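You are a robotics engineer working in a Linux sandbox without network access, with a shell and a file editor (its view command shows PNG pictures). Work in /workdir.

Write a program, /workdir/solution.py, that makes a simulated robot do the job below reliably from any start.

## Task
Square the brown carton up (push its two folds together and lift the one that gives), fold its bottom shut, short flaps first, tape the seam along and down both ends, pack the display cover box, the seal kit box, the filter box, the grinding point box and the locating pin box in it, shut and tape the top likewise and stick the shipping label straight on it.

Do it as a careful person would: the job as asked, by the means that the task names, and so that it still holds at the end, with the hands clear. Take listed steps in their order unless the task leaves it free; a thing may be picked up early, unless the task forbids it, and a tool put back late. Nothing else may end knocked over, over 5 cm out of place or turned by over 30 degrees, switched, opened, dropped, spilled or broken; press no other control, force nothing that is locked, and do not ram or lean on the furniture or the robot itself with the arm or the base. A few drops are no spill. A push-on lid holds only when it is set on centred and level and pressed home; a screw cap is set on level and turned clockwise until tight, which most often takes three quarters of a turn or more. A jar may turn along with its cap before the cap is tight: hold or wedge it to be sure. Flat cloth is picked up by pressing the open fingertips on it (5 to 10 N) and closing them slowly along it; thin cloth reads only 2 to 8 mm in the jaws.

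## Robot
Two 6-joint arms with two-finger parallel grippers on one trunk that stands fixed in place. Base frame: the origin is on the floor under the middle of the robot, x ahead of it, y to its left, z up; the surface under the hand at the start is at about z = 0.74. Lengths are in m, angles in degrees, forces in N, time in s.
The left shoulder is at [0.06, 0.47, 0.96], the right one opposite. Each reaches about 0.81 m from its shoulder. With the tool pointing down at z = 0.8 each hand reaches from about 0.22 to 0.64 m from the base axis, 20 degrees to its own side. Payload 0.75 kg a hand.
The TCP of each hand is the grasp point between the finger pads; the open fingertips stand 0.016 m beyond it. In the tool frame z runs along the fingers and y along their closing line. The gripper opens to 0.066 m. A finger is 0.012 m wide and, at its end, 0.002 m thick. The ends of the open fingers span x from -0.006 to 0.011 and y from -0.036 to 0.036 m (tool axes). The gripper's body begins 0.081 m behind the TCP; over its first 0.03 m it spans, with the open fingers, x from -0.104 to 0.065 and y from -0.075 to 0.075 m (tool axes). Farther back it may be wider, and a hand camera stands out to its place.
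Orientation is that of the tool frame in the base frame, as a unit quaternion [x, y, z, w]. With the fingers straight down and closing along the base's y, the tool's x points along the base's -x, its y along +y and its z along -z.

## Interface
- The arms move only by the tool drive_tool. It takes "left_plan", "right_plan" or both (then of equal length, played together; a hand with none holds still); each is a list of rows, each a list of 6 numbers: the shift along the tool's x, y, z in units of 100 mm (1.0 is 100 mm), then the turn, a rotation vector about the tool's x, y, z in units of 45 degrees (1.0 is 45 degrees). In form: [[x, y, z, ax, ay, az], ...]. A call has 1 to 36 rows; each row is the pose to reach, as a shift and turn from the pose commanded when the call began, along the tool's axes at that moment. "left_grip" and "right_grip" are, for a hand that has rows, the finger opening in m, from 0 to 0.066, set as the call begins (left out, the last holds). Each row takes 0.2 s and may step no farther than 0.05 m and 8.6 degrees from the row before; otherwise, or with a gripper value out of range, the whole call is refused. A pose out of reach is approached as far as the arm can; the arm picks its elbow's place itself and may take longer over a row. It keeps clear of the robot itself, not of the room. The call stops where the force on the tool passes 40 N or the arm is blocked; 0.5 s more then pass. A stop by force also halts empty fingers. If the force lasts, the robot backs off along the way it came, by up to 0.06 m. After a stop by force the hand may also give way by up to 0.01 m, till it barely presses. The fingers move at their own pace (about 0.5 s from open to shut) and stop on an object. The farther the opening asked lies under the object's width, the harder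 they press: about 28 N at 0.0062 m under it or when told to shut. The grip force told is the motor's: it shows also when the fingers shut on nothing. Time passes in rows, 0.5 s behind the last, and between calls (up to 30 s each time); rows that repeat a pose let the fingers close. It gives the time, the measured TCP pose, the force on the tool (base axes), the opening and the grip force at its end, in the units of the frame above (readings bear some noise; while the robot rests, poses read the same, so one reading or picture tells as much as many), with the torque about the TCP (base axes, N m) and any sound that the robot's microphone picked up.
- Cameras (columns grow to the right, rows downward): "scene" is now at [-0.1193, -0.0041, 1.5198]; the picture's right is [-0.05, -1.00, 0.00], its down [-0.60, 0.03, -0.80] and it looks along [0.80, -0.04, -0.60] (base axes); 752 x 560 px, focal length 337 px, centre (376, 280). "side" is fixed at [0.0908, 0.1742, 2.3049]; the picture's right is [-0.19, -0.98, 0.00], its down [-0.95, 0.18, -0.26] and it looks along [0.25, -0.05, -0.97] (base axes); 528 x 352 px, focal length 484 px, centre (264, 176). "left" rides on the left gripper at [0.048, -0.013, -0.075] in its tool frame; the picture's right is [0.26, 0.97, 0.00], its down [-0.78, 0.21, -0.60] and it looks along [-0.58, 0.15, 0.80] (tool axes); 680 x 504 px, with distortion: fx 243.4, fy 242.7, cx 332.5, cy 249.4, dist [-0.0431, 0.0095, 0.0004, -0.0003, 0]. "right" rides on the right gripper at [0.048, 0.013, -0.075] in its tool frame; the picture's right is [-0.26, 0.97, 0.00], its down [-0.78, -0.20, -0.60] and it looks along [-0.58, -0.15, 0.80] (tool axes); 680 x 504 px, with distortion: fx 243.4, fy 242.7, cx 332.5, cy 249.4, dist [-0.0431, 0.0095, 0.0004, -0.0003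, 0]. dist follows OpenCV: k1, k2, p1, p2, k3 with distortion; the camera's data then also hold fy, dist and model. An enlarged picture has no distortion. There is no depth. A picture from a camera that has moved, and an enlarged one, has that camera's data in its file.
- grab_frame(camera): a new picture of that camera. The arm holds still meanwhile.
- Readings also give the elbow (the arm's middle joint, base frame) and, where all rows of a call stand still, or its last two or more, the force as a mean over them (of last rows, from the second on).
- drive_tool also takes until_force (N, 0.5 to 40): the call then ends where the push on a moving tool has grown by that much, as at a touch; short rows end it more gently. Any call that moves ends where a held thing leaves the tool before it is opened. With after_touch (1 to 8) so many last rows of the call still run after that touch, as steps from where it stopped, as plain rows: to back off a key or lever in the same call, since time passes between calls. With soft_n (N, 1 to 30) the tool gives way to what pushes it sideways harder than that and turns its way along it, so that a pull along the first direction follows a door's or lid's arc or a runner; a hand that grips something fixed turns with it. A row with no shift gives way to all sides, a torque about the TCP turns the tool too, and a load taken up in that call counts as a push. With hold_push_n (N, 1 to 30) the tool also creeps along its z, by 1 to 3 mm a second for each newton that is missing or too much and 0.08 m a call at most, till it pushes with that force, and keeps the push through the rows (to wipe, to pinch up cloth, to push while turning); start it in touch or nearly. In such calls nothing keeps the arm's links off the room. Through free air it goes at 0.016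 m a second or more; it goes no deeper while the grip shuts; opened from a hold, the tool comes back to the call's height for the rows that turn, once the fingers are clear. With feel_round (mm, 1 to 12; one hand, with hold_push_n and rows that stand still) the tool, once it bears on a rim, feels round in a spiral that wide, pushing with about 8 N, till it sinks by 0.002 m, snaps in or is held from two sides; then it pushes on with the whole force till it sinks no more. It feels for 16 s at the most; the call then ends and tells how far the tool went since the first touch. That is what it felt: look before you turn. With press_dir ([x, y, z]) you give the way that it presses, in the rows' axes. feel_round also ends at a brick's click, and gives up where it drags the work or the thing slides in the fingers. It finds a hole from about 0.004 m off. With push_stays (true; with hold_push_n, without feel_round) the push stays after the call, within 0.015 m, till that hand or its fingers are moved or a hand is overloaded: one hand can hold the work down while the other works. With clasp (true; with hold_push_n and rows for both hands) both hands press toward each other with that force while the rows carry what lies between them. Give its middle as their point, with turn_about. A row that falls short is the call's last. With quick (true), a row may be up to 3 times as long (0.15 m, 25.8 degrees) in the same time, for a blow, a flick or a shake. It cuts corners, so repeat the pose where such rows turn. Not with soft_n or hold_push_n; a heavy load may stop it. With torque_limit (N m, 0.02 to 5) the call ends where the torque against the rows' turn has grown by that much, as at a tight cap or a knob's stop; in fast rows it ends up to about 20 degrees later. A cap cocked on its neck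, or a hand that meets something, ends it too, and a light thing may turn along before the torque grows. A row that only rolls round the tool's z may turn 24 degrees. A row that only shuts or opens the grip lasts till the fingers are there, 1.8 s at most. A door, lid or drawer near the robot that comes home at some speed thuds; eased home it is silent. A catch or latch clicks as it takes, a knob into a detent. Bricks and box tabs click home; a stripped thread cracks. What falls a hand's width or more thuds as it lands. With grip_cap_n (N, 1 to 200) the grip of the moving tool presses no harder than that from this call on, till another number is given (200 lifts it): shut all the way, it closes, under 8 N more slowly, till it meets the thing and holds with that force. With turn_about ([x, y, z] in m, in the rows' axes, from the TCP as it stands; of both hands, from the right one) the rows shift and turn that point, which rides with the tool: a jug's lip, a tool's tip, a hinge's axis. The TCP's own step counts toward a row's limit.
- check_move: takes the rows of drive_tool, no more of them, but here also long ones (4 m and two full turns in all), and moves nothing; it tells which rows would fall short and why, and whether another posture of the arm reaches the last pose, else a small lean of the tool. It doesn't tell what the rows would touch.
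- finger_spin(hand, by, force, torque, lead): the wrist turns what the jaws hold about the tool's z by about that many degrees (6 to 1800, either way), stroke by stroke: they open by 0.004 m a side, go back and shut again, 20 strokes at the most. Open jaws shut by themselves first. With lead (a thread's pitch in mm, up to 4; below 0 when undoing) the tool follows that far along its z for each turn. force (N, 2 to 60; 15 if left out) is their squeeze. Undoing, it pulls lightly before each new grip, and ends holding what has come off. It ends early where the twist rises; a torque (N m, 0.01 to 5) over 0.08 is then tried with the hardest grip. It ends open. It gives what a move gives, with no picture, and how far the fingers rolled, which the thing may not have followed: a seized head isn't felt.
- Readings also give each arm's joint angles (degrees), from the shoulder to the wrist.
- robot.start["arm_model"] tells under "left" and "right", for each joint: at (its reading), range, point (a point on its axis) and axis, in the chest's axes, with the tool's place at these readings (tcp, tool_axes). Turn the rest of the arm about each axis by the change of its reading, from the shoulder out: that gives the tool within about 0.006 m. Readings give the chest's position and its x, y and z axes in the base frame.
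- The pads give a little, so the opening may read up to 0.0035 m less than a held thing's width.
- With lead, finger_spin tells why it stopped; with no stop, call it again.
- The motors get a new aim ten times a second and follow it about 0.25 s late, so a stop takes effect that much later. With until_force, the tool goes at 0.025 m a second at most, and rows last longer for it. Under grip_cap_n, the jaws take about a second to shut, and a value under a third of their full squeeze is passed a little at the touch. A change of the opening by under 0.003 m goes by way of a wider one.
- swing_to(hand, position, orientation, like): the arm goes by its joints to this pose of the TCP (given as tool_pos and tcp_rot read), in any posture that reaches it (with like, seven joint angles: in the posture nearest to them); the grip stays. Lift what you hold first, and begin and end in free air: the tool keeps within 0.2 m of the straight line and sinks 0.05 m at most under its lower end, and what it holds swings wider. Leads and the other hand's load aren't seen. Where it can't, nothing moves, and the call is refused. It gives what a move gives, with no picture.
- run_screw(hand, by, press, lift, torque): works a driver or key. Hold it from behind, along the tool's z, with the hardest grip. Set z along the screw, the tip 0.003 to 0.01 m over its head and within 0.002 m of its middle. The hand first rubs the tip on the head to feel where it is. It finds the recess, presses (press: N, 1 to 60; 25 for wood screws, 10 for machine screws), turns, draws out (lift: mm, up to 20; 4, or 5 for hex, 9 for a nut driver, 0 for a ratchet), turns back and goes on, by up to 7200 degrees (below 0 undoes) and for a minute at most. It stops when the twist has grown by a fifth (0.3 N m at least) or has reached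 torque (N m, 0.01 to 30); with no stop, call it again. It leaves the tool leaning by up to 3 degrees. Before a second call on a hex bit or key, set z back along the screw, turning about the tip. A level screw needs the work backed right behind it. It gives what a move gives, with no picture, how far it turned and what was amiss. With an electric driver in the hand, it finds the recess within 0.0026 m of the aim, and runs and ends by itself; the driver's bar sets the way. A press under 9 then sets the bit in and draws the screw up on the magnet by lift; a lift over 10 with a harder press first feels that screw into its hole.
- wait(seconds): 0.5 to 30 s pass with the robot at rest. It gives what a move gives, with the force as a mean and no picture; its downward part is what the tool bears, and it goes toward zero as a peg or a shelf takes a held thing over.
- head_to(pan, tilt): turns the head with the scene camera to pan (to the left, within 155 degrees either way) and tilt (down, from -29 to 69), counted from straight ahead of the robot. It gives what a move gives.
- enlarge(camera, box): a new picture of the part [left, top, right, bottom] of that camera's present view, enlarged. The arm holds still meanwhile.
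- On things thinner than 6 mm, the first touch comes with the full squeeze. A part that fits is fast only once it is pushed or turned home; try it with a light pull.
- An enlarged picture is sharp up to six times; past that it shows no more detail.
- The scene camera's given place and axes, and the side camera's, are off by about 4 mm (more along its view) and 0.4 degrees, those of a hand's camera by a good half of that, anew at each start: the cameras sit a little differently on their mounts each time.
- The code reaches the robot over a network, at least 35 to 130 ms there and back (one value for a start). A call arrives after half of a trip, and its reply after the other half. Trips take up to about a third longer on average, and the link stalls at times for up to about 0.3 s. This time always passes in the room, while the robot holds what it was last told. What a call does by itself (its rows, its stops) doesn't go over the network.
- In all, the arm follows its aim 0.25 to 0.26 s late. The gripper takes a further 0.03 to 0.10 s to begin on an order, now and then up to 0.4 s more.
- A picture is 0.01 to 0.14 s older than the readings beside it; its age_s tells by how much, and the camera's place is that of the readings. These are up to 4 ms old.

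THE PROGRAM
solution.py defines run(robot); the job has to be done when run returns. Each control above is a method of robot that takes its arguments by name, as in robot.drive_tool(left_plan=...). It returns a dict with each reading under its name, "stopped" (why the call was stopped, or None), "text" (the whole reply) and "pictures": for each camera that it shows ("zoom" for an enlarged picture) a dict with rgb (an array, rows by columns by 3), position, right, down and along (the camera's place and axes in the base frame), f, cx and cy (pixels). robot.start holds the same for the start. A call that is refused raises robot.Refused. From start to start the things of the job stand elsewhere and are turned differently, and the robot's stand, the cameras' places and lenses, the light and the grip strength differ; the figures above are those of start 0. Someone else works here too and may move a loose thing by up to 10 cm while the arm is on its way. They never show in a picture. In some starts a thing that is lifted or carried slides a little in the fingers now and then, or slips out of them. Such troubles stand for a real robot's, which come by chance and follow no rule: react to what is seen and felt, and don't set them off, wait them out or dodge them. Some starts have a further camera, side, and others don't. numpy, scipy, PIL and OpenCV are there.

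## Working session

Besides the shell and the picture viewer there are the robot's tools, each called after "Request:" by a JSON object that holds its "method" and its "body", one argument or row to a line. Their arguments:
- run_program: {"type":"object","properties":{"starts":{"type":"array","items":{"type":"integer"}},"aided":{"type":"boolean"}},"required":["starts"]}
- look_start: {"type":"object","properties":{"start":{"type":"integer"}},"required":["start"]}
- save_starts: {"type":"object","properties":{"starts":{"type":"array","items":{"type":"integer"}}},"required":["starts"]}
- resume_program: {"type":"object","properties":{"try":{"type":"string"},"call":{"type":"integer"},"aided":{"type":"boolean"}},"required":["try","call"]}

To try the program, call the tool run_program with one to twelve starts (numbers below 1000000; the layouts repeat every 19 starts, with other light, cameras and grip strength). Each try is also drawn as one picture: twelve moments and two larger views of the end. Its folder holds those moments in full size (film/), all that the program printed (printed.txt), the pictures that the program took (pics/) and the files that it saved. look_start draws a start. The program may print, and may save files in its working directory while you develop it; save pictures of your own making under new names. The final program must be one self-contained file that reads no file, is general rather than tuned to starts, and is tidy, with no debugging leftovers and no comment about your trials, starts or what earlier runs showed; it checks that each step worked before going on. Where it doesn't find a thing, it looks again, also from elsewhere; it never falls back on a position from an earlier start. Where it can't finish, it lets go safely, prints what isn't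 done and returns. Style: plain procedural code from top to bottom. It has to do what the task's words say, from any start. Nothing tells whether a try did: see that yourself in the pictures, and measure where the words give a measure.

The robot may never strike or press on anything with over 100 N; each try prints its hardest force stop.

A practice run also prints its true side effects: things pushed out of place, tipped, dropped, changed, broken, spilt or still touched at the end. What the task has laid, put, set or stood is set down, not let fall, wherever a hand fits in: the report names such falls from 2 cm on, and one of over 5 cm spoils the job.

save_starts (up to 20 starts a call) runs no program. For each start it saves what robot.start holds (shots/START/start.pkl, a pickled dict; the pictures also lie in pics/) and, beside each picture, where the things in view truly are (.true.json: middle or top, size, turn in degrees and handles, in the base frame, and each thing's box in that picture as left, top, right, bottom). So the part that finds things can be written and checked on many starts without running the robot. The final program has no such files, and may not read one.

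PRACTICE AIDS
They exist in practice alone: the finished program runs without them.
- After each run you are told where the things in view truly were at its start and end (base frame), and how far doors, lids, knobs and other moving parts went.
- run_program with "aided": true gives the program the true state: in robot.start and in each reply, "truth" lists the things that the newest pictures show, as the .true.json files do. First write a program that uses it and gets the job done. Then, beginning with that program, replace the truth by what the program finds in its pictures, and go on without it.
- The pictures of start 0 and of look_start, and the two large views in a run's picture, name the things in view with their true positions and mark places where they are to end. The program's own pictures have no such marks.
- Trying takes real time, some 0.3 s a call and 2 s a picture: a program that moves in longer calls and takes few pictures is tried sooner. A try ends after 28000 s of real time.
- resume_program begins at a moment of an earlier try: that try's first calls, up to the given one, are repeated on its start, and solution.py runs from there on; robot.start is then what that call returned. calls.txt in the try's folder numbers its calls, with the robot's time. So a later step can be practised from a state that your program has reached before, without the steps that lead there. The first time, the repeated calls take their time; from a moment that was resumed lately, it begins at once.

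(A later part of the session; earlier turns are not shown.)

```bash
cd /workdir; cat src/a_core.py src/b_dims.py
```

```text
"""Square a flat carton, tape its bottom, pack five boxes, tape its top and label it."""
import cv2
import numpy as np
from scipy import ndimage, optimize
from scipy.spatial.transform import Rotation

X, Y, Z = np.eye(3)
NO_PUSH = np.zeros(3)
HANDS = ("left", "right")
SIDE = {"left": 1.0, "right": -1.0}
TABLE = 0.74
TIP = np.array([0.005, 0, 0.016])        # the fingertips in the tool frame

state = {}


class Trouble(Exception):
    """A step did not work and the job cannot go on."""


# ---------------------------------------------------------------- geometry

def vec(*values):
    return np.array(values, float)


def unit(v):
    return np.asarray(v, float) / np.linalg.norm(v)


def sin(degrees):
    return np.sin(np.radians(degrees))


def cos(degrees):
    return np.cos(np.radians(degrees))


def heading(v):
    return np.degrees(np.arctan2(v[1], v[0]))


def level(degrees):
    return vec(cos(degrees), sin(degrees), 0)


def wrap(degrees, period=360):
    return (degrees + period / 2) % period - period / 2


def rot(axis, degrees):
    return Rotation.from_rotvec(unit(axis) * np.radians(degrees)).as_matrix()


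def angle_between(a, b):
    return np.degrees(Rotation.from_matrix(a.T @ b).magnitude())


def frame(z, y):
    """Tool axes with the fingers along z, closing as nearly along y as can be."""
    z = unit(z)
    y = unit(y - z * (y @ z))
    return np.column_stack([np.cross(y, z), y, z])


def aim(azimuth, pitch, roll=0.0):
    """Tool axes with the fingers toward an azimuth, pitched below the horizontal."""
    return rot(Z, azimuth) @ rot(Y, pitch) @ rot(X, roll) @ rot(Y, 90)


def pose(position, axes, push=NO_PUSH):
    """A TCP pose, with the force that the hand is to exert there."""
    return np.asarray(position, float), axes, np.asarray(push, float)


def tip_at(point, axes, push=NO_PUSH):
    return pose(point - axes @ TIP, axes, push)


def tip_of(target):
    return target[0] + target[1] @ TIP


def shifted(start, shift, push=NO_PUSH):
    return pose(start[0] + shift, start[1], push)


def turned(start, centre, turn, shift=0.0):
    return pose(centre + shift + turn @ (start[0] - centre), turn @ start[1], turn @ start[2])


def blend(a, b, k):
    turn = Rotation.from_matrix(a[1].T @ b[1]).as_rotvec()
    return a[0] + k * (b[0] - a[0]), a[1] @ Rotation.from_rotvec(k * turn).as_matrix(), a[2] + k * (b[2] - a[2])


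# ---------------------------------------------------------------- the arms

SHOULDER = vec(0.06, -0.47, 0.96)
UPPER_ARM, FOREARM, WRIST_TO_TCP = vec(0.0595, 0, 0.3), 0.3, 0.1997
JOINT_LOW, JOINT_HIGH = vec(-175, -104, 2, -175, -105, -175), vec(175, 70, 178, 175, 126, 175)
STIFFNESS = vec(78, 260, 210, 70, 130, 25)          # N m / rad
SAG, SAG_PER_LEVER = vec(0, -0.3, 0.6, 0, 0, 0), vec(0, -2.65, 0, -2.6, -1.8, 0)
FRICTION, FRICTION_PER_LEVER = vec(0.26, 0, 0.42, 0.19, 0.16, 0.3), vec(0, 1.5, 0, 0, 0, 0)
FLANGE = rot(Y, 90)
REACH = 0.575                                       # shoulder to wrist, elbow still bent


def mirror(hand):
    return np.diag([1.0, -SIDE[hand], 1.0])


def forward(hand, q):
    """TCP position and axes for six joint angles, and each joint's place and axis."""
    m = mirror(hand)
    place, axes, joints = SHOULDER, np.eye(3), []
    links = (0 * X, UPPER_ARM, FOREARM * X, 0 * X, 0 * X, WRIST_TO_TCP * X)
    for axis, angle, link in zip((Z, Y, Y, X, Y, X), q - vec(0, 0, 90, 0, 0, 0), links):
        joints.append((m @ place, -SIDE[hand] * m @ axes @ axis))
        axes = axes @ rot(axis, angle)
        place = place + axes @ link
    return m @ place, m @ axes @ FLANGE @ m, joints


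def wrist_reach(hand, target):
    return np.linalg.norm(target[0] - WRIST_TO_TCP * target[1][:, 2] - mirror(hand) @ SHOULDER)


def within_reach(hand, target):
    """The pose, leaned about its fingertips toward the shoulder as far as the arm needs."""
    tip = tip_of(target)
    axis = np.cross(-target[1][:, 2], mirror(hand) @ SHOULDER - tip)
    for lean in range(60):
        leaned = tip_at(tip, rot(axis, lean) @ target[1], target[2])
        if wrist_reach(hand, leaned) < REACH:
            break
    return leaned


def easy_line(hand, point, line):
    """Of a line's two directions, the one that twists the wrist less."""
    return line if np.cross(Z, point - mirror(hand) @ SHOULDER) @ line > 0 else -line


def inverse(hand, target, like=None):
    """Joint angles for a pose; of the two wrist postures the one nearer to like."""
    m = mirror(hand)
    axes = m @ target[1] @ m
    wrist = m @ target[0] - WRIST_TO_TCP * axes[:, 2] - SHOULDER
    upper = np.linalg.norm(UPPER_ARM)
    span = np.clip(np.linalg.norm(wrist), 0.05, upper + FOREARM - 1e-4)
    rise = np.arctan2(wrist[2], np.hypot(wrist[0], wrist[1]))
    upper_rise = np.degrees(rise + np.arccos((upper ** 2 + span ** 2 - FOREARM ** 2) / (2 * upper * span)))
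    fore_rise = np.degrees(rise - np.arccos((FOREARM ** 2 + span ** 2 - upper ** 2) / (2 * FOREARM * span)))
    shoulder = np.degrees(np.arctan2(UPPER_ARM[2], UPPER_ARM[0])) - upper_rise
    w = (rot(Z, heading(wrist)) @ rot(Y, -fore_rise)).T @ axes @ FLANGE.T
    roll, bend, twist = np.degrees([np.arctan2(w[1, 0], -w[2, 0]), np.arccos(np.clip(w[0, 0], -1, 1)),
                                    np.arctan2(w[0, 1], w[0, 2])])
    if like is not None and abs(wrap(roll - like[3])) > 90:
        roll, bend, twist = wrap(roll + 180), -bend, wrap(twist + 180)
    return vec(heading(wrist), shoulder, 90 - fore_rise - shoulder, roll, bend, twist)


def torques(joints, point, force):
    return np.array([np.cross(point - place, force) @ axis for place, axis in joints])


def read_pose(hand):
    readings = state["readings"]
    return pose(readings[hand + "_tool_pos"], Rotation.from_quat(readings[hand + "_tcp_rot"]).as_matrix())


def joint_angles(hand):
    """The readings with the joints' zero errors taken out."""
    like = np.delete(state["readings"][hand + "_joint angles"], 2)
    return inverse(hand, read_pose(hand), like) + state[hand]["zero error"]


def measured(hand):
    return pose(*forward(hand, joint_angles(hand))[:2])


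def fingertip(hand):
    return tip_of(measured(hand))


def wanted(hand):
    return state[hand]["want"]


def opening(hand):
    return state["readings"][hand + "_grip_width"]


def felt(hand):
    return np.array(state["readings"][hand + "_force"])


def call(name, **arguments):
    reply = getattr(state["robot"], name)(**arguments)
    state["readings"].update({key: value for key, value in reply.items() if key != "pictures"})
    state["sounds"] += str(reply.get("heard") or "")
    return reply


def wait(seconds):
    call("wait", seconds=seconds)


def forget_command(hand):
    """Take the pose that the hand is in as the commanded one."""
    state[hand].update(want=measured(hand), command=read_pose(hand), goal=joint_angles(hand), way=np.zeros(6), trim=np.zeros(6))


def begin(robot):
    state.update(robot=robot, readings={key: value for key, value in robot.start.items() if key != "pictures"})
    state.update({"camera error": np.zeros(6), "sounds": ""})
    state["picture size"] = {name: picture["rgb"].shape[1::-1] for name, picture in robot.start["pictures"].items()}
    for hand in HANDS:
        state[hand] = {"load": None, "contact": TIP, "zero error": np.zeros(6)}
        forget_command(hand)


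def command_for(hand, arm, target):
    """The pose to command so that the soft joints come to rest at target; updates arm."""
    q = inverse(hand, target, arm["goal"])
    position, axes, joints = forward(hand, q)
    lever = torques(joints, position, Z)
    goal = q + np.degrees(torques(joints, position + axes @ arm["contact"], target[2]) / STIFFNESS)
    arm["way"] = np.clip(arm["way"] + wrap(goal - arm["goal"]) / 0.15, -1, 1)
    arm["trim"] = arm["trim"] * np.exp(-np.linalg.norm(target[0] - arm["want"][0]) / 0.25)
    q = goal + arm["trim"] - SAG - SAG_PER_LEVER * lever + arm["way"] * (FRICTION + FRICTION_PER_LEVER * abs(lever))
    if arm["load"]:
        weight, centre = arm["load"]
        q = q + np.degrees(torques(joints, position + axes @ centre, weight * Z) / STIFFNESS)
    arm.update(want=target, goal=goal, command=pose(*forward(hand, q - arm["zero error"])[:2]))


def subdivide(paths, step, turn):
    """Cut paths of equal length into rows that are played together."""
    rows = []
    for i in range(1, len(next(iter(paths.values())))):
        parts = max(max(np.linalg.norm(path[i][0] - path[i - 1][0]) / step,
                        angle_between(path[i][1], path[i - 1][1]) / turn,
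                        np.linalg.norm(path[i][2] - path[i - 1][2]) / 6, 1) for path in paths.values())
        for k in np.linspace(0, 1, int(np.ceil(parts - 1e-6)) + 1)[1:]:
            rows.append({hand: blend(path[i - 1], path[i], k) for hand, path in paths.items()})
    return rows


def move(left=None, right=None, step=0.035, turn=7.0, **options):
    """Lead one or both hands through a pose or a list of poses. Returns why it stopped, or None."""
    paths = {hand: [wanted(hand)] + (path if isinstance(path, list) else [path])
             for hand, path in zip(HANDS, (left, right)) if path is not None}
    length = max(map(len, paths.values()))
    paths = {hand: path + path[-1:] * (length - len(path)) for hand, path in paths.items()}
    arms, rows = {hand: state[hand] for hand in paths}, []
    for targets in subdivide(paths, step, turn):
        before, arms = arms, {hand: dict(arm) for hand, arm in arms.items()}
        for hand in arms:
            command_for(hand, arms[hand], targets[hand])
        commands = subdivide({hand: [before[hand]["command"], arms[hand]["command"]] for hand in arms}, 0.049, 8.5)
        rows += [{hand: dict(arms[hand], command=command[hand]) for hand in arms} for command in commands]
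    while rows:
        batch, rows = rows[:36], rows[36:]
        plans = {}
        for hand in paths:
            position, axes, _ = state[hand]["command"]
            plans[hand + "_plan"] = [
                np.r_[axes.T @ (row[hand]["command"][0] - position) / 0.1,
                      Rotation.from_matrix(axes.T @ row[hand]["command"][1]).as_rotvec(degrees=True) / 45].tolist()
                for row in batch]
        reply = call("drive_tool", **plans, **options)
        if reply["stopped"] or "out of reach" in reply["text"]:
            for hand in paths:
                forget_command(hand)
                if not reply["stopped"]:
                    command_for(hand, state[hand], measured(hand))
            return reply["stopped"] or "out of reach"
        state.update(batch[-1])
    return None


def move_both(poses, **options):
    """Like move, for a list of {hand: pose}."""
    return move(**{hand: [each[hand] for each in poses] for hand in poses[0]}, **options)


def settle(*hands, tolerance=0.002):
    """Take out what is left between the wanted and the measured pose of free hands."""
    off = [hand for hand in hands if np.linalg.norm(measured(hand)[0] - wanted(hand)[0]) > tolerance]
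    for hand in off:
        arm = state[hand]
        error = wrap(arm["goal"] - inverse(hand, measured(hand), arm["goal"]))
        arm.update(trim=arm["trim"] + error, way=np.clip(arm["way"] + error / 0.15, -1, 1))
    if off:
        move(**{hand: wanted(hand) for hand in off})


def shift(hand, by, **options):
    return move(**{hand: shifted(wanted(hand), by)}, **options)


def grip(hand, width, **options):
    return move(**{hand: wanted(hand), hand + "_grip": width}, **options)


def swing(hand, target, like=None, detour=True):
    """Go to a pose by the joints; this also makes the commanded pose known exactly."""
    q = inverse(hand, target, like)
    arm = dict(state[hand], goal=q, way=np.sign(q - joint_angles(hand)), trim=np.zeros(6))
    command_for(hand, arm, target)
    try:
        stopped = call("swing_to", hand=hand, position=arm["command"][0].tolist(), like=np.insert(q, 2, 0).tolist(),
                       orientation=Rotation.from_matrix(arm["command"][1]).as_quat().tolist())["stopped"]
    except state["robot"].Refused as refusal:
        note('REFUSED', refusal, q.round(), target[0])
        if not detour:
            raise Trouble(f"the {hand} arm finds no way")
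        swing(hand, parking(hand), detour=False)
        return swing(hand, target, like, detour=False)
    state[hand] = arm
    if stopped:
        forget_command(hand)
    return stopped


def parking(hand):
    return pose(vec(0.36, 0.56 * SIDE[hand], 1.02), frame(-Z, Y))


def park(*hands):
    for hand in hands or HANDS:
        swing(hand, parking(hand))


# ---------------------------------------------------------------- the carton

LENGTH, WIDTH, HEIGHT = 0.227, 0.1575, 0.103        # outside, squared up
LONG_FLAP, SHORT_FLAP, CARD = 0.076, 0.066, 0.0035
WORK_HEADING = -25                      # of the seam while it is taped
SPREAD = -60                            # where the top's long flaps rest during packing
```

```bash
cd /workdir; cat src/f_tape.py
```

```text
# ---------------------------------------------------------------- taping

GUN_WEIGHT, GUN_MASS_CENTRE = 4.5, vec(0.11, 0.005, 0)
GUN_GRIP = vec(0.045, 0, -0.005)
GUN_SLIP = vec(0.01, 0, -0.002)         # in the tool frame, as it droops
GUN_DROOP = 45                          # lifted, it turns in the jaws until its tail meets the gripper
GUN_LEAN = 2                            # keeps it against that stop when it is pressed down
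WALL_PUSH, TOP_PUSH = 8, 10
AT_WALL = LENGTH / 2 + ROLLER_RADIUS


def carry_gun(axes, roller):
    """Note the gun's axes and its roller's place in the tool frame."""
    state["gun"] = axes, roller
    state["right"].update(contact=roller, load=(GUN_WEIGHT, roller + axes @ (GUN_MASS_CENTRE - ROLLER)))


def gun_axes(run, rise):
    """The gun running along run, handle ahead and raised by rise."""
    u, w = -cos(rise) * run - sin(rise) * Z, np.cross(Z, run)
    return np.column_stack([u, np.cross(w, u), w]) @ rot(Y, GUN_LEAN)


def roller_at(point, run, rise, push=NO_PUSH):
    axes, roller = state["gun"]
    tool = gun_axes(run, rise) @ axes.T
    return pose(point - tool @ roller, tool, push)


def roller_place():
    position, axes, _ = measured("right")
    return position + axes @ state["gun"][1]


def fit_gun(picture, held, spread, least, hiding=np.zeros((0, 4, 3)), **options):
    """The gun's axes and roller in the tool frame as a picture shows them, beginning from held; or None."""
    (position, tool, _), (axes, roller) = measured("right"), held
    shape = gun_at(picture, position + tool @ (roller - axes @ ROLLER), tool @ axes, GUN_GRIP, tool, hiding)
    found, merit = fit(picture, edge_field(picture), shape, np.zeros(6), spread, **options)
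    note('gun', found, round(merit, 2)); sketch(picture, shape, found)
    if merit < least:
        return None
    turned_axes = Rotation.from_rotvec(found[3:], degrees=True).as_matrix() @ axes
    return turned_axes, roller + found[:3] + (turned_axes - axes) @ (ROLLER - GUN_GRIP)


def follow_gun():
    """The gun turns in the jaws under load: follow that by its roll in the hand's camera."""
    before, picture = state["roll"], hand_view("right", (0, 0, 0.58, 0.43))
    for start in (before, state["roll at rest"]):
        seen = fit_gun(picture, start, (0.006, 0.0005, 0.006, 0.5, 10, 12), 0.2, blurs=(20, 9, 4), rows=160, rounds=18)
        if seen:
            state["roll"] = axes, roller = seen
            turn = axes @ before[0].T
            carry_gun(turn @ state["gun"][0], roller + turn @ (state["gun"][1] - before[1]))
            break
    centre,along=state['carton']; gstate('h',centre+top_height()*Z,-along)


def gun_twist():
    """By how many degrees the load has pried the handle round between the fingers."""
    return abs(wrap(heading(state["roll"][0][:, 1]) - heading(state["roll at rest"][0][:, 1])))


def sight_gun():
    """Take the arm's and the hand camera's errors out of the gun's place, with the scene camera."""
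    follow_gun()
    centre, along = state["carton"]
    carton = block_shape(vec(LENGTH, WIDTH, HEIGHT), top_height() - HEIGHT)(np.array([[*centre[:2], heading(along)]]))[1][0]
    picture = look_at(roller_place() + 0.1 * Z, 0.15)
    carry_gun(*fit_gun(picture, state["gun"], (0.004, 0.004, 0.004, 3, 3, 7), 0.22, carton) or state["gun"])
    gstate('s',centre+top_height()*Z,-along)


def gun_arc(handle, u):
    """Poses of the right hand from the lying gun's handle up round its nose."""
    v = np.cross(Z, u)
    axes, handle = frame(-Z, -v), handle + GUN_HEIGHT * Z
    twist = inverse("right", pose(handle, axes))[5] % 360 - 360
    axes = rot(Z, min(0, twist + 171)) @ axes
    start = handle + GUN_GRIP[0] * u + GUN_GRIP[2] * Z
    nose = start + (ROLLER[0] + ROLLER_RADIUS - GUN_GRIP[0]) * u
    return [pose(nose + rot(v, angle) @ (start - nose), axes) for angle in np.linspace(0, GUN_DROOP, 6)]


def gun_is_at(handle, u):
    """Whether the hand's camera shows the roll's red hub where it is expected."""
    picture = hand_view("right", (0, 0, 1, 1))
    hub = handle + rot(Z, heading(u)) @ ROLL + (GUN_HEIGHT + TAPE_WIDTH / 2) * Z
    patches = blobs(ndimage.binary_opening(painted(picture, "red"), iterations=2), 300)
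    off = [np.linalg.norm(cv2.minEnclosingCircle(np.float32(on_plane(picture, pixels, hub[2])[:, :2]))[0] - hub[:2]) for pixels in patches]
    note('hub off', np.round(off, 3))
    return min(off, default=1) < 0.016


def holds_gun():
    return 0.014 < opening("right") < 0.03


def take_gun():
    """Take the lying gun by its handle and raise it."""
    for _ in range(4):
        park("right")
        handle, u = state["things"]["gun"] = search("tape gun", find_gun)
        if np.linalg.norm(handle - state["gun's place"][0]) > 0.03:
            state["gun's place"] = handle, u
        arc = gun_arc(handle, u)
        swing("right", shifted(arc[0], 0.1 * Z))
        grip("right", 0.055)
        if not gun_is_at(handle, u):
            continue
        move(right=arc[0])
        settle("right")
        grip("right", 0, grip_cap_n=12)
        if holds_gun():
            lying = frame(Z, np.cross(Z, u))
            axes = arc[0][1].T @ rot(lying[:, 1], GUN_DROOP) @ lying
            carry_gun(axes, axes @ (ROLLER - GUN_GRIP) + GUN_SLIP)
            state["roll"] = state["roll at rest"] = state["gun"]
            move(right=arc[1:], step=0.025)
            move(right=shifted(arc[0], 0.27 * Z), right_grip=0, grip_cap_n=200)
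            move(right=pose(wanted("right")[0], rot(Z, -100) @ wanted("right")[1]))
            if holds_gun():
                return
        state["right"].update(contact=TIP, load=None)
        move(right=shifted(wanted("right"), 0.1 * Z), right_grip=0.055, grip_cap_n=200)
    raise Trouble("the tape gun cannot be taken")


def put_gun_back():
    """Lower the gun onto its nose and lay it on its side."""
    arc = gun_arc(*state["gun's place"])
    high = pose(arc[0][0] + 0.27 * Z, rot(Z, -100) @ arc[0][1])
    move(right=[high, shifted(arc[-1], 0.08 * Z), arc[-1]], step=0.03)
    state["right"].update(contact=TIP, load=None)
    move(right=arc[-2::-1], step=0.015); rep('gun down', 'right')
    grip("right", 0.055)
    shift("right", 0.15 * Z)


def roll(ahead, up, rise, forward=0.0, down=0.0, follow=True):
    """Lead the roller to a place told from the seam's middle; the left hand pushes back. Returns what was heard."""
    centre, along = state["carton"]
    hold = wanted("left")
    state["sounds"] = ""
    move(left=pose(*hold[:2], hold[2][2] * Z + 0.7 * forward * along), step=0.009,
         right=roller_at(centre - ahead * along + (top_height() + up) * Z, -along, rise, -forward * along - down * Z))
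    d=roller_place()-centre-top_height()*Z; note('  at %.0f %.0f -> %.0f %.0f'%(ahead*1000,up*1000,-d@along*1000,d[2]*1000), state["sounds"])
    if follow:
        follow_gun()
    return state["sounds"]


def run_down_wall(ahead, rise, push):
    """Roll down an end wall, to about its middle. Returns how far, and whether the tape was heard to come off."""
    stuck = "rip" in roll(ahead, -0.027, rise, push()) + roll(ahead, -0.027, rise, push())
    for up in (-0.034, -0.04, -0.046, -0.052):
        more = "rip" in roll(ahead, up, rise, push())
        if stuck and (more or roller_place()[2] < top_height() - 0.05):
            break
        stuck = stuck or more
    return up, stuck


def tape_far_end():
    """The far wall, its edge and the start of the seam. Returns whether the tape was heard to come off all the way."""
    def push():
        return np.interp(gun_twist(), (7, 15), (WALL_PUSH, 3.5))

    centre, along = state["carton"]
    for rise in (90, 87, 84, 81):
        ready = roller_at(centre + 0.15 * along + (top_height() + 0.025) * Z, -along, rise)
        if wrist_reach("right", ready) < REACH + 0.01:
            break
    move(right=[shifted(ready, -0.1 * Y), ready])
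    sight_gun()
    state["roll at rest"] = state["roll"]
    roll(-0.145, -0.027, rise)
    settle("right")
    _, stuck = run_down_wall(-AT_WALL, rise, push)
    heard = roll(-AT_WALL, -0.027, rise, push(), follow=False) + roll(-AT_WALL, -0.005, rise, push())
    for ahead, up, forward in ((-AT_WALL, -0.002, 3), (-AT_WALL, 0.013, 2), (-0.096, 0.016, 1)):
        heard += roll(ahead, up, rise - 2, forward, follow=up < 0)
    sight_gun()
    heard += "".join(roll(ahead, ROLLER_RADIUS, rise, 1.5, TOP_PUSH) for ahead, rise in ((-0.094, rise - 6), (-0.07, 75), (-0.045, 75)))
    return stuck and "snap" not in heard and heard.count("rip") > 2


def tape_near_end():
    """The rest of the seam and the near wall, then the cut. Returns whether the strip was heard to stay whole."""
    heard = "".join(roll(ahead, ROLLER_RADIUS, 75, 1.5, TOP_PUSH, follow=ahead > 0.04) for ahead in (-0.015, 0.015, 0.04, 0.065))
    heard += "".join(roll(0.09, ROLLER_RADIUS, rise, 0, 9) for rise in (75, 50, 30))
    for ahead, up, down in ((0.106, 0.012, 7), (0.116, 0.014, 1), (0.13, 0.01, 0)):
        heard += roll(ahead, up, 30, 0, down)
    heard += "".join(roll(AT_WALL, -0.006, 30, -push) for push in (0, 3.5, 5.5, 7))
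    up, stuck = run_down_wall(AT_WALL, 30, lambda: -7); note('near wall', up, stuck)
    cut_tape(up)
    return "snap" not in heard


def cut_tape(up):
    """Tip the gun until its blade meets the tape, and draw it away."""
    for rise in (38, 45, 52, 60):
        if "snap" in roll(AT_WALL, up, rise, -5, follow=False):
            break
    roll(0.16, up, rise, follow=False)
    roll(0.17, 0.05, 60)


def hold_beside_seam():
    centre, along = state["carton"]
    left = np.cross(Z, along)
    axes, point = aim(heading(-left), 35), centre + top_height() * Z + 0.03 * along + 0.058 * left
    move(left=[shifted(measured("left"), 0.04 * Z), tip_at(point + 0.04 * Z, axes), tip_at(point, axes),
               tip_at(point, axes, -18 * Z)], step=0.025)


def tape_shows():
    """Whether the scene camera sees tape all along the seam and on the near wall: it is redder than the card beside it."""
    centre, along = state["carton"]
    top, right = centre + top_height() * Z, np.cross(along, Z)
    picture = look_at(top - 0.03 * along, 0.15)
    light = cv2.GaussianBlur(np.float32(picture["rgb"]) + 5, (0, 0), 2)
    spots = np.array([top + ahead * along for ahead in np.linspace(-0.095, 0.095, 11)]
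                     + [top - LENGTH / 2 * along - down * Z for down in (0.016, 0.03)])

    def redness(aside):
        column, row = (project(picture, spots + aside * right) - 0.5).T
        return ndimage.map_coordinates(light[..., 0] / light[..., 1], (row, column), order=1, mode="nearest")

    contrast = np.maximum(redness(0.006), redness(0.014)) / redness(0.055); note('tape shows', contrast.round(2)); cv2.imwrite('s%04d.jpg' % DEV['n'], picture['rgb'][:, :, ::-1])
    return (contrast > 1.04).all()


def tape_seam():
    """One strip along the seam and down both ends, while the left hand holds the flaps shut."""
    shut, beside, taped = (90, 90, 90, 90), False, False
    park("right")
    find_carton(shut, leeway=2)
    take_gun(); mark('gun')
    for _ in range(4):
        if not holds_gun():
            raise Trouble("the tape gun is lost")
        if tape_far_end():
            if not beside:
                hold_beside_seam()
                beside = True
            find_carton(shut, leeway=2); cart(); mark('aside')
            taped = tape_near_end()
        else:
            roll(-0.045, 0.06, 75); note('FAR END FAILED')
        shift("right", -0.22 * Y)
        find_carton(shut, leeway=2)
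        taped = taped and tape_shows(); note('TAPED', taped); mark('taped')
        if taped:
            break
    put_gun_back()
    shift("left", 0.1 * Z)
    park(); note(state["gun's place"], find_gun())
    if not taped or min(find_carton(shut)[2:]) < 78:
        raise Trouble("the tape does not hold")
```

```bash
cd /workdir; cat src/c_see.py
```

```text
# ---------------------------------------------------------------- seeing
# A shape is a function from rows of parameters to edges (row, edge, end, xyz) and panels (row, panel, corner, xyz).

def project(picture, points):
    rays = np.asarray(points) - picture["position"]
    sideways = np.stack([rays @ picture["right"], rays @ picture["down"]], axis=-1)
    return vec(picture["cx"], picture["cy"]) + picture["f"] * sideways / np.maximum(rays @ picture["along"], 0.01)[..., None]


def on_plane(picture, pixels, height):
    """The points at that height which the pixels show."""
    sideways = (np.asarray(pixels, float) + 0.5 - vec(picture["cx"], picture["cy"])) / picture["f"]
    rays = picture["along"] + sideways @ np.array([picture["right"], picture["down"]])
    return picture["position"] + rays * ((height - picture["position"][2]) / rays[..., 2:])


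def displaced(picture, shift, turn):
    axes = turn @ np.column_stack([picture["right"], picture["down"], picture["along"]])
    return dict(picture, position=picture["position"] + shift, right=axes[:, 0], down=axes[:, 1], along=axes[:, 2])


def remounted(picture, error):
    """The picture with its camera shifted and turned by error, which is in the camera's axes."""
    axes = np.column_stack([picture["right"], picture["down"], picture["along"]])
    return displaced(picture, axes @ error[:3], Rotation.from_rotvec(axes @ error[3:], degrees=True).as_matrix())


def overview():
    picture = remounted(call("grab_frame", camera="scene")["pictures"]["scene"], state["camera error"])
    state["view"] = dict(picture, rgb=None, size=vec(*picture["rgb"].shape[1::-1]))
    return picture


def enlarged(camera, box):
    return call("enlarge", camera=camera, box=np.round(box).astype(int).tolist())["pictures"]["zoom"]


def look_at(point, radius):
    """An enlarged scene picture of that much room round a point."""
    view, size = state["view"], state["view"]["size"]
    half = min(view["f"] * radius / ((point - view["position"]) @ view["along"]), size[1] / 2) * size / size[1]
    middle = np.clip(project(view, point), half, size - half)
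    return remounted(enlarged("scene", np.r_[middle - half, middle + half]), state["camera error"])


def hand_view(hand, part):
    """A part of a hand camera's view, given in shares of its size, free of distortion."""
    picture = enlarged(hand, vec(*part) * np.tile(state["picture size"][hand], 2))
    read, true = read_pose(hand), measured(hand)
    turn = true[1] @ read[1].T
    return displaced(picture, true[0] + turn @ (picture["position"] - read[0]) - picture["position"], turn)


def colours(picture):
    """Hue in degrees from -60 to 300, saturation and brightness."""
    hue, saturation, value = cv2.split(cv2.cvtColor(cv2.GaussianBlur(np.float32(picture["rgb"] / 255), (0, 0), 1), cv2.COLOR_RGB2HSV))
    return (hue + 60) % 360 - 60, saturation, value


def arm_pixels(picture):
    _, saturation, value = colours(picture)
    grey = (saturation * value < 0.07) & (value < 0.6)
    return ndimage.binary_dilation(ndimage.binary_opening(grey, iterations=4), iterations=6)


def painted(picture, paint):
    hue, saturation, value = colours(picture)
    if paint == "white":
        return (saturation < 0.2) & (value > 0.5)
    low, high, least = {"red": (-20, 14, 0.4), "wood": (22, 42, 0.25), "tape": (22, 40, 0.68), "yellow": (40, 65, 0.6),
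                        "green": (110, 165, 0.3), "blue": (205, 240, 0.4)}[paint]
    return (hue > low) & (hue < high) & (saturation > least) & (value > 0.12)


def blobs(mask, least):
    """The pixels (column, row) of each patch of a mask, largest first; thin gaps are bridged."""
    labels, count = ndimage.label(ndimage.binary_dilation(mask))
    found = [np.argwhere((labels[window] == i + 1) & mask[window])[:, ::-1] + (window[1].start, window[0].start)
             for i, window in enumerate(ndimage.find_objects(labels))]
    return sorted((pixels for pixels in found if len(pixels) >= least), key=len, reverse=True)


def edge_field(picture, ignore=None, faint=0.05):
    """Per pixel, a complex number: how clear an edge is, at twice the angle of its normal."""
    light = cv2.GaussianBlur(np.log(np.float32(picture["rgb"]) + 20), (0, 0), 1.3)
    light = light + 1.5 * (light - light.mean(axis=2, keepdims=True))
    slope = cv2.Sobel(light, -1, 1, 0, scale=1 / 8) + 1j * cv2.Sobel(light, -1, 0, 1, scale=1 / 8)
    field = (slope ** 2).mean(axis=2)
    strength = np.sqrt(abs(field)) + 1e-6
    field = field / (strength * (strength + faint))
    return field if ignore is None else field * ~ignore


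def spread_along(ends, count=10):
    share = ((np.arange(count) + 0.5) / count)[:, None]
    return ends[..., :1, :] * (1 - share) + ends[..., 1:, :] * share


def in_sight(eye, points, panels):
    """Which points no panel hides; the panels are parallelograms."""
    corner, u, v = panels[:, 0], panels[:, 1] - panels[:, 0], panels[:, 3] - panels[:, 0]
    to_panel = np.linalg.inv(np.stack([u, v, np.cross(u, v)], axis=-1))
    start = np.einsum("pij,pj->pi", to_panel, eye - corner)
    way = np.einsum("pij,...j->...pi", to_panel, points - eye)
    share = -start[:, 2] / (way[..., 2] + 1e-12)
    hit = start[:, :2] + share[..., None] * way[..., :2]
    return ~((share > 0) & (share < 0.993) & (abs(hit - 0.5) < 0.499).all(axis=-1)).any(axis=-1)


def edge_support(picture, field, edges):
    """How well the picture shows each piece of each edge, and the pieces' lengths in pixels."""
    ends = project(picture, edges)
    way = (ends[..., 1, :] - ends[..., 0, :]) @ np.array([1, 1j])
    pixels = np.float32(spread_along(ends) - 0.5)
    found = cv2.remap(field, pixels.reshape(len(ends), -1, 2), None, cv2.INTER_LINEAR).reshape(pixels.shape)
    twice = -(way / (abs(way) + 1e-9)) ** 2
    return found[..., 0] * twice.real[..., None] + found[..., 1] * twice.imag[..., None], abs(way)[..., None]


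def fit(picture, field, shape, guess, spread, blurs=(7, 3.5, 1.8), rows=240, rounds=22):
    """The parameters, within spread of the guess, at which a shape's edges match the picture; and how well."""
    guess, spread, random = np.asarray(guess, float), np.asarray(spread, float), np.random.default_rng(0)
    crowd, best = random.uniform(-1, 1, (rows, len(guess))), np.zeros(len(guess))
    for blur in blurs:
        blurred = cv2.GaussianBlur(np.float32(np.dstack([field.real, field.imag])), (0, 0), blur)
        edges, panels = shape((guess + best * spread)[None])
        shown = (abs(spread_along(project(picture, edges)) / field.shape[::-1] - 0.5) < 0.5).all(axis=-1)
        weights = edge_support(picture, blurred, edges)[1] * in_sight(picture["position"], spread_along(edges[0]), panels[0]) * shown

        def merit(rows):
            support = edge_support(picture, blurred, shape(guess + rows * spread)[0])[0]
            return (support * weights).sum(axis=(1, 2)) / weights.sum() - 0.004 * (rows ** 2).sum(axis=1)

        crowd = np.clip(crowd + random.normal(0, 0.01 * blur, crowd.shape), -1, 1)
        merits = merit(crowd)
        for _ in range(rounds):
            leader = crowd[random.choice(np.argsort(-merits)[:rows // 8], rows)]
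            pull, mix = random.uniform(0.3, 1, (2, rows, 1))
            trial = crowd + pull * (leader - crowd) + 0.6 * mix * (random.permutation(crowd) - random.permutation(crowd))
            trial = np.clip(np.where(random.random(crowd.shape) < 0.85, trial, crowd), -1, 1)
            tried = merit(trial)
            crowd[tried > merits], merits = trial[tried > merits], np.maximum(tried, merits)
        best = crowd[merits.argmax()].copy()
    return guess + best * spread, merits.max()


def panel(middle, u, v):
    return np.stack([middle - u - v, middle + u - v, middle + u + v, middle - u + v], axis=-2)


def outlined(panels):
    panels = np.stack(panels, axis=1)
    return np.stack([panels, np.roll(panels, 1, axis=2)], axis=3).reshape(len(panels), -1, 2, 3), panels


def levels(degrees):
    return cos(degrees) * X + sin(degrees) * Y


# ---------------------------------------------------------------- getting ready

HEAD_POSES = ((0, 48), (18, 42), (-18, 54))
# Where each hand shows its shut fingertips to the scene camera: x, distance from the middle, z, azimuth, pitch.
SHOWINGS = ((0.32, 0.41, 0.9, 0, 90), (0.28, 0.38, 0.92, 60, 20), (0.26, 0.35, 0.98, 60, 40), (0.28, 0.12, 1.04, 120, 50),
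            (0.37, 0.14, 0.92, 140, 50), (0.46, 0.12, 0.9, 90, 90), (0.46, 0.12, 0.9, 90, 50), (0.43, 0.13, 0.91, 30, 20),
            (0.31, 0.33, 0.94, 0, 15))
ZERO_ERROR_SIZE, CAMERA_ERROR_SIZE = vec(1.5, 0.4, 0.3, 3.5, 1, 0), vec(0.003, 0.003, 0.006, 0.3, 0.3, 0.3)


def turn_head(pan, tilt):
    call("head_to", pan=pan, tilt=tilt)
    return overview()


def search(name, find):
    """What find returns, looking again from other head poses while that is None."""
    found = find()
    if found is None:
        for head in HEAD_POSES[1:]:
            turn_head(*head)
            found = find()
            if found is not None:
                break
        turn_head(*HEAD_POSES[0])
    if found is None:
        raise Trouble(f"the {name} is not to be seen")
    return found


def tip_pixel(picture, hand):
    """Where the picture shows the dark wedge of the shut fingers end, or None."""
    tip, (_, saturation, value), reach = fingertip(hand), colours(picture), 70
    dark = (value < 0.55 * np.percentile(value, 80)) & (saturation * value < 0.12)
    wedge = np.array([(x * thick, y * wide, -back) for back, thick, wide in ((0, 0.002, 0.001), (0.02, 0.007, 0.008))
                      for x in (-1, 1) for y in (-1, 1)])
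    corners = project(picture, tip + wedge @ measured(hand)[1].T) - project(picture, tip)
    behind, offsets = unit(corners[4:].mean(axis=0)), np.dstack(np.mgrid[-reach:reach + 1, -reach:reach + 1][::-1])
    near = offsets @ behind < (corners[4:] @ behind).min()
    inside = near & (cv2.fillConvexPoly(np.zeros(near.shape), cv2.convexHull(np.int32(np.round(corners + reach))), 1) > 0)
    halo = near & ndimage.binary_dilation(inside, iterations=9) & ~inside
    match = cv2.filter2D(np.float32(dark), -1, np.float32(inside / inside.sum() - halo / halo.sum()), borderType=cv2.BORDER_CONSTANT)
    _, best, _, pixel = cv2.minMaxLoc(match)
    if best < 0.65:
        return None
    pixels = np.argwhere(dark)[:, ::-1]
    pixels = pixels[np.linalg.norm(pixels - pixel, axis=1) < 18]
    return pixels[pixels @ behind < (pixels @ behind).min() + 4].mean(axis=0) + 0.5


def show_tip(hand, x, aside, z, azimuth, pitch):
    tip, ahead = vec(x, SIDE[hand] * aside, z), aim(-SIDE[hand] * azimuth, pitch)[:, 2]
    line = np.cross(ahead, tip - state["view"]["position"])
    swing(hand, min((tip_at(tip, frame(ahead, side * line)) for side in (-1, 1)), key=lambda each: abs(inverse(hand, each)[5])))


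def calibrate():
    """Find the joints' zero errors and the scene camera's mounting error from where the fingertips are seen."""
    sights = []
    move(left=wanted("left"), right=wanted("right"), left_grip=0, right_grip=0)
    for showing in SHOWINGS:
        for hand in HANDS:
            show_tip(hand, *showing)
        wait(0.5)
        for hand in HANDS:
            picture = look_at(fingertip(hand), 0.08)
            pixel = tip_pixel(picture, hand)
            if pixel is not None:
                sights.append((hand, joint_angles(hand), picture, pixel))

    def errors(row):
        return dict(zip(HANDS, row[:12].reshape(2, 6) * ZERO_ERROR_SIZE)), row[12:] * CAMERA_ERROR_SIZE

    def misses(row):
        zeros, camera = errors(row)
        for hand, q, picture, pixel in sights:
            tip = tip_of(forward(hand, q + zeros[hand]))
            yield (project(remounted(picture, camera), tip) - pixel) * np.linalg.norm(tip - picture["position"]) / picture["f"]

    def residuals(row, scale):
        return np.r_[np.ravel([miss / 0.0012 / np.sqrt(1 + np.linalg.norm(miss) / scale) for miss in misses(row)]), row]

    row = optimize.least_squares(residuals, np.zeros(18), args=(0.003,), max_nfev=12).x
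    sights = [sight for sight, miss in zip(sights, misses(row)) if np.linalg.norm(miss) < 0.006]
    if min(sum(sight[0] == hand for sight in sights) for hand in HANDS) < 4:
        raise Trouble("the fingertips are not to be seen")
    row = optimize.least_squares(residuals, row, args=(0.02,), max_nfev=8).x
    zeros, state["camera error"] = errors(row)
    note('calib', len(sights), zeros, state["camera error"], np.round(1000 * np.linalg.norm(list(misses(row)), axis=1), 1))
    for hand in HANDS:
        state[hand]["zero error"] = zeros[hand]


def get_ready():
    park()
    turn_head(*HEAD_POSES[0])
    calibrate()
    park()
    find_table(overview())
    survey()


def find_table(picture):
    """The corners of the wooden top, as far as the picture shows it."""
    points = on_plane(picture, blobs(ndimage.binary_opening(painted(picture, "wood"), iterations=3), 1)[0], TABLE)
    state["table"] = cv2.boxPoints(cv2.minAreaRect(np.float32(points[points[:, 0] < 0.6, :2])))


def table_edge(y):
    """The x of the table's near edge."""
    near = state["table"][np.argsort(state["table"][:, 0])[:2]]
    return np.polyval(np.polyfit(near[:, 1], near[:, 0], 1), y)


def on_table(point):
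    return table_edge(point[1]) - 0.03 < point[0] < 0.9 and state["table"][:, 1].min() < point[1] < state["table"][:, 1].max()


# ---------------------------------------------------------------- finding boxes and the label

COMPASS = levels(np.arange(0, 360, 15)[:, None])[:, :2]
CORNERS = np.array([(x, y, z) for x in (-0.5, 0.5) for y in (-0.5, 0.5) for z in (0, 1)])


def fit_block(picture, pixels, size, floor):
    """The misfit in m, place and heading at which a block of that size best fills a patch of pixels."""
    extent = ((pixels + 0.5) @ COMPASS.T).max(axis=0) + 0.3
    start = on_plane(picture, (pixels.min(axis=0) + pixels.max(axis=0)) / 2, floor + size[2] / 2)
    scale = np.linalg.norm(start - picture["position"]) / picture["f"]

    def misfit(row):
        corners = vec(row[0], row[1], floor) + CORNERS * size @ rot(Z, 1000 * row[2]).T
        return ((project(picture, corners) @ COMPASS.T).max(axis=0) - extent) * scale

    fits = [optimize.least_squares(misfit, (start[0], start[1], yaw / 1000), loss="soft_l1", f_scale=0.001, max_nfev=25)
            for yaw in (0, 45, 90, 135)]
    best = min(fits, key=lambda result: result.cost)
    return abs(best.fun).mean(), vec(best.x[0], best.x[1], 0), level(1000 * best.x[2])


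def blocks_in(picture, paint, size, floor):
    """The patches of that paint which may be a block of that size, the likeliest first: misfit, place and heading."""
    found = []
    for pixels in blobs(ndimage.binary_opening(painted(picture, paint)), 30)[:25]:
        points = on_plane(picture, pixels, floor + size[2] / 2)
        if 0.6 < np.linalg.norm(np.ptp(points, axis=0)) / np.linalg.norm(size) < 2 and on_table(points.mean(axis=0)):
            found.append(fit_block(picture, pixels, size, floor))
    return sorted((each for each in found if each[0] < 0.012), key=lambda each: each[0])


# ---------------------------------------------------------------- finding the carton

def carton_panels(middle, along, across, up, upper_flaps, lower_flaps=True):
    """Walls and flaps; upper_flaps holds the angles of the far, near, left and right one."""
    long, short, panels = (LENGTH - CARD) / 2, (WIDTH - CARD) / 2, []
    sides = ((along, long, across, short, SHORT_FLAP), (-along, long, across, short, SHORT_FLAP),
             (across, short, along, long, LONG_FLAP), (-across, short, along, long, LONG_FLAP))
    for (out, away, side, half, flap), angle in zip(sides, upper_flaps):
        wall, way = middle + away * out, cos(angle) * up - sin(angle) * out
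        panels += [panel(wall, half * side, HEIGHT / 2 * up),
                   panel(wall + (HEIGHT / 2 + flap - LONG_FLAP) * up + LONG_FLAP / 2 * way, (half - 0.002) * side, LONG_FLAP / 2 * way)]
        if lower_flaps:
            panels.append(panel(wall - (HEIGHT + flap) / 2 * up, (half - 0.002) * side, flap / 2 * up))
    return panels


def flat_carton(rows):
    """Parameters as for lying_carton: the upper layer's outline, slots and creases."""
    x, y, yaw = rows.T[..., None]
    along = levels(yaw)
    middle, deep = x * X + y * Y + (TABLE + 0.008) * Z, np.cross(Z, along)
    spans = ((-0.036, 0.076), (0.152, 0.11))
    return outlined([panel(middle + ahead * along + away * deep, half * along, length * deep)
                     for ahead, half in spans for away, length in ((-0.089, 0.038), (0.089, 0.038))]
                    + [panel(middle + 0.075 * along, 0.187 * along, 0.05 * deep)])


def lying_carton(rows):
    """Parameters: the middle of the wall that it lies on, that wall's heading, and how far it is erected."""
    x, y, yaw, erected = rows.T[..., None]
    along = levels(yaw)
    across = cos(erected) * along + sin(erected) * Z
    middle = x * X + y * Y + (TABLE + CARD / 2) * Z + (WIDTH - CARD) / 2 * across
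    return outlined(carton_panels(middle, along, across, np.cross(along, Z), (0, 0, 0, 0)))


def standing_carton(on_flaps):
    """Parameters: the middle, the heading, how far it is out of square, and the upper flaps' angles."""
    def shape(rows):
        x, y, yaw, skew, *flaps = rows.T[..., None]
        middle = x * X + y * Y + (TABLE + HEIGHT / 2 + on_flaps * LONG_FLAP) * Z
        return outlined(carton_panels(middle, levels(yaw), levels(yaw + 90 + skew), Z + 0 * x, flaps, on_flaps))
    return shape


def match(shape, point, radius, guess, spread, least, carton=True):
    """Look at a point and fit a shape there; None if it does not match."""
    picture = look_at(point, radius)
    ignore = arm_pixels(picture) | (carton & ndimage.binary_dilation(painted(picture, "white"), iterations=6))
    found, merit = fit(picture, edge_field(picture, ignore), shape, guess, spread)
    note('match', found, round(merit, 3)); sketch(picture, shape, found)
    return found if merit > least else None


def find_slots(picture):
    """The flat carton's place and heading, roughly, from the two dark slots between its flaps."""
    grid = np.stack([*np.mgrid[0.1:0.8:0.002, -0.2:0.35:0.002], np.full((350, 275), TABLE + 0.008)], axis=-1)
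    light = np.log(np.float32(picture["rgb"][..., 0]) + 20)
    dark = np.minimum(cv2.morphologyEx(light, cv2.MORPH_BLACKHAT, np.ones((1, 11))), 0.5) * ~painted(picture, "white")
    dark = cv2.remap(cv2.GaussianBlur(dark, (0, 0), 1.5), np.float32(project(picture, grid) - 0.5), None, cv2.INTER_LINEAR)
    found = []
    for yaw in range(-124, -55, 2):
        def seen(spots):
            steps = np.round(np.outer(spots, level(yaw + 90)[:2]) / 0.002).astype(int)
            return np.mean([np.roll(dark, -step, axis=(0, 1)) for step in steps], axis=0)
        slot, between = np.linspace(0.055, 0.115, 9), np.linspace(-0.04, 0.04, 9)
        merit = np.minimum(seen(slot), seen(-slot)) - 0.7 * seen(between)
        found.append((merit.max(), *(grid.reshape(-1, 3)[merit.argmax()] - 0.041 * level(yaw))[:2], yaw))
    note('slots', np.round(max(found), 3))
    return max(found)[1:]


def find_flat_carton():
    rough = find_slots(look_at(vec(0.42, 0.05, TABLE), 0.3))
    middle = vec(*rough[:2], TABLE) + WIDTH / 2 * level(rough[2])
    found = match(flat_carton, middle, 0.2, rough, (0.012, 0.008, 3), 0.1)
    return None if found is None else (vec(*found[:2], 0), level(found[2]))


def find_lying_carton(middle, along):
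    """The middle and heading of the wall that it lies on, and how far it is erected; or None."""
    for erected, spread, least in ((92, (0.03, 0.045, 10, 9), 0.24), (70, (0.07, 0.11, 18, 60), 0.2)):
        found = match(lying_carton, middle + (TABLE + 0.06) * Z, 0.24, (*middle[:2], heading(along), erected), spread, least)
        if found is not None:
            return vec(*found[:2], 0), level(found[2]), found[3]
    return None


def find_carton(flaps, centre=None, along=None, leeway=25):
    """Look at the standing carton and note its middle and heading. Returns the angles of the upper flaps."""
    centre, along = state["carton"] if centre is None else (centre, along)
    shape, point = standing_carton(state["bottom up"]), centre + (top_height() - 0.03) * Z

    def find():
        for radius, place, turn, least in ((0.19, 0.025, 12, 0.165), (0.28, 0.12, 35, 0.18)):
            found = match(shape, point, radius, (*centre[:2], heading(along), 0, *flaps), (place, place, turn, 10, *[leeway] * 4), least)
            if found is not None:
                return found
        return None

    found = search("carton", find)
    state["carton"] = vec(*found[:2], 0), level(found[2] + found[3] / 3)
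    return found[4:]


def top_height():
    return TABLE + HEIGHT + state["bottom up"] * LONG_FLAP


# ---------------------------------------------------------------- finding the tape gun
# Gun axes: u from the handle to the roller, v toward the roll's side, w along the roller.

ROLL, ROLL_RADIUS, CORE_RADIUS, TAPE_WIDTH = vec(0.127, 0.022, 0), 0.054, 0.0375, 0.048
ROLLER, ROLLER_RADIUS = vec(0.232, -0.037, 0), 0.012
PLATE_EDGES = (((0.0525, 0.038), (0.0725, 0.037)), ((0.0525, 0.038), (0.0525, 0.025)), ((0.067, -0.0177), (0.095, -0.022)))
GUN_HEIGHT = TABLE + 0.029              # of its middle plane as it lies


def gun_outline(eye):
    """Edges and hiding panels of the gun in its own frame, as seen from eye."""
    edges, panels, face = [], [], TAPE_WIDTH / 2 * Z

    def arc(centre, radius, middle, sweep, count):
        points = centre + radius * levels(middle + np.linspace(-sweep, sweep, count + 1)[:, None])
        edges.extend(zip(points[:-1], points[1:]))
        return points

    for centre, radius, end, count in ((ROLL, ROLL_RADIUS, face, 12), (ROLLER, ROLLER_RADIUS, 1.1 * face, 5)):
        facing, sweep = heading(eye - centre), np.degrees(np.arccos(min(radius / np.linalg.norm((eye - centre)[:2]), 0.9)))
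        rim = arc(centre - face, radius, facing, sweep, count)
        arc(centre + end, radius, facing, *((180, 2 * count) if eye[2] > end[2] else (sweep, count)))
        edges += [(point, point + 2 * face) for point in rim[[0, -1]]]
        panels.append(panel(centre, 0.95 * radius * sin(sweep) * level(facing + 90), face))
        panels += [panel(centre + face, 0.93 * radius * level(turn), 0.25 * radius * level(turn + 90)) for turn in range(0, 180, 30)]
    arc(ROLL + face, CORE_RADIUS, 0, 180, 24)
    section = sorted((vec(0, 0.012 * cos(turn), 0.0175 * sin(turn)) for turn in range(0, 360, 10)),
                     key=lambda point: wrap(heading((point - eye)[1:]) - heading(-eye[1:])))
    edges += [(side + u * X, side + (u + 0.02) * X) for side in (section[0], section[-1]) for u in np.linspace(-0.056, 0.044, 6)]
    edges += [(vec(0.0655, -0.005, 0.0145), vec(0.0655, 0.005, 0.0145))]
    panels.append(panel(0.45 * (section[0] + section[-1]), 0.064 * X, 0.45 * (section[0] - section[-1])))
    edges += [(vec(*start, -0.0226), vec(*end, -0.0226)) for start, end in PLATE_EDGES]
    leaves, meets = ROLL + ROLL_RADIUS * level(27), ROLLER - ROLLER_RADIUS * level(27)
    edges += [(leaves + side * face, meets + side * face) for side in (-1, 1)]
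    panels.append(panel((leaves + meets) / 2, (meets - leaves) / 2, 0.95 * face))
    return np.array(edges), np.array(panels)


def gun_at(picture, origin, axes, pivot, basis=np.eye(3), hiding=np.zeros((0, 4, 3))):
    """Parameters, in the axes of basis: a shift, and a turn about pivot (a point of the gun) in degrees."""
    edges, panels = gun_outline(axes.T @ (picture["position"] - origin))

    def shape(rows):
        turns = Rotation.from_rotvec(rows[:, 3:] @ basis.T, degrees=True).as_matrix() @ axes
        places = (origin + axes @ pivot + rows[:, :3] @ basis.T)[:, None, None]
        moved = [places + (points - pivot) @ turns.transpose(0, 2, 1)[:, None] for points in (edges, panels)]
        return moved[0], np.concatenate([moved[1], np.broadcast_to(hiding, (len(rows), *hiding.shape))], axis=1)
    return shape
```

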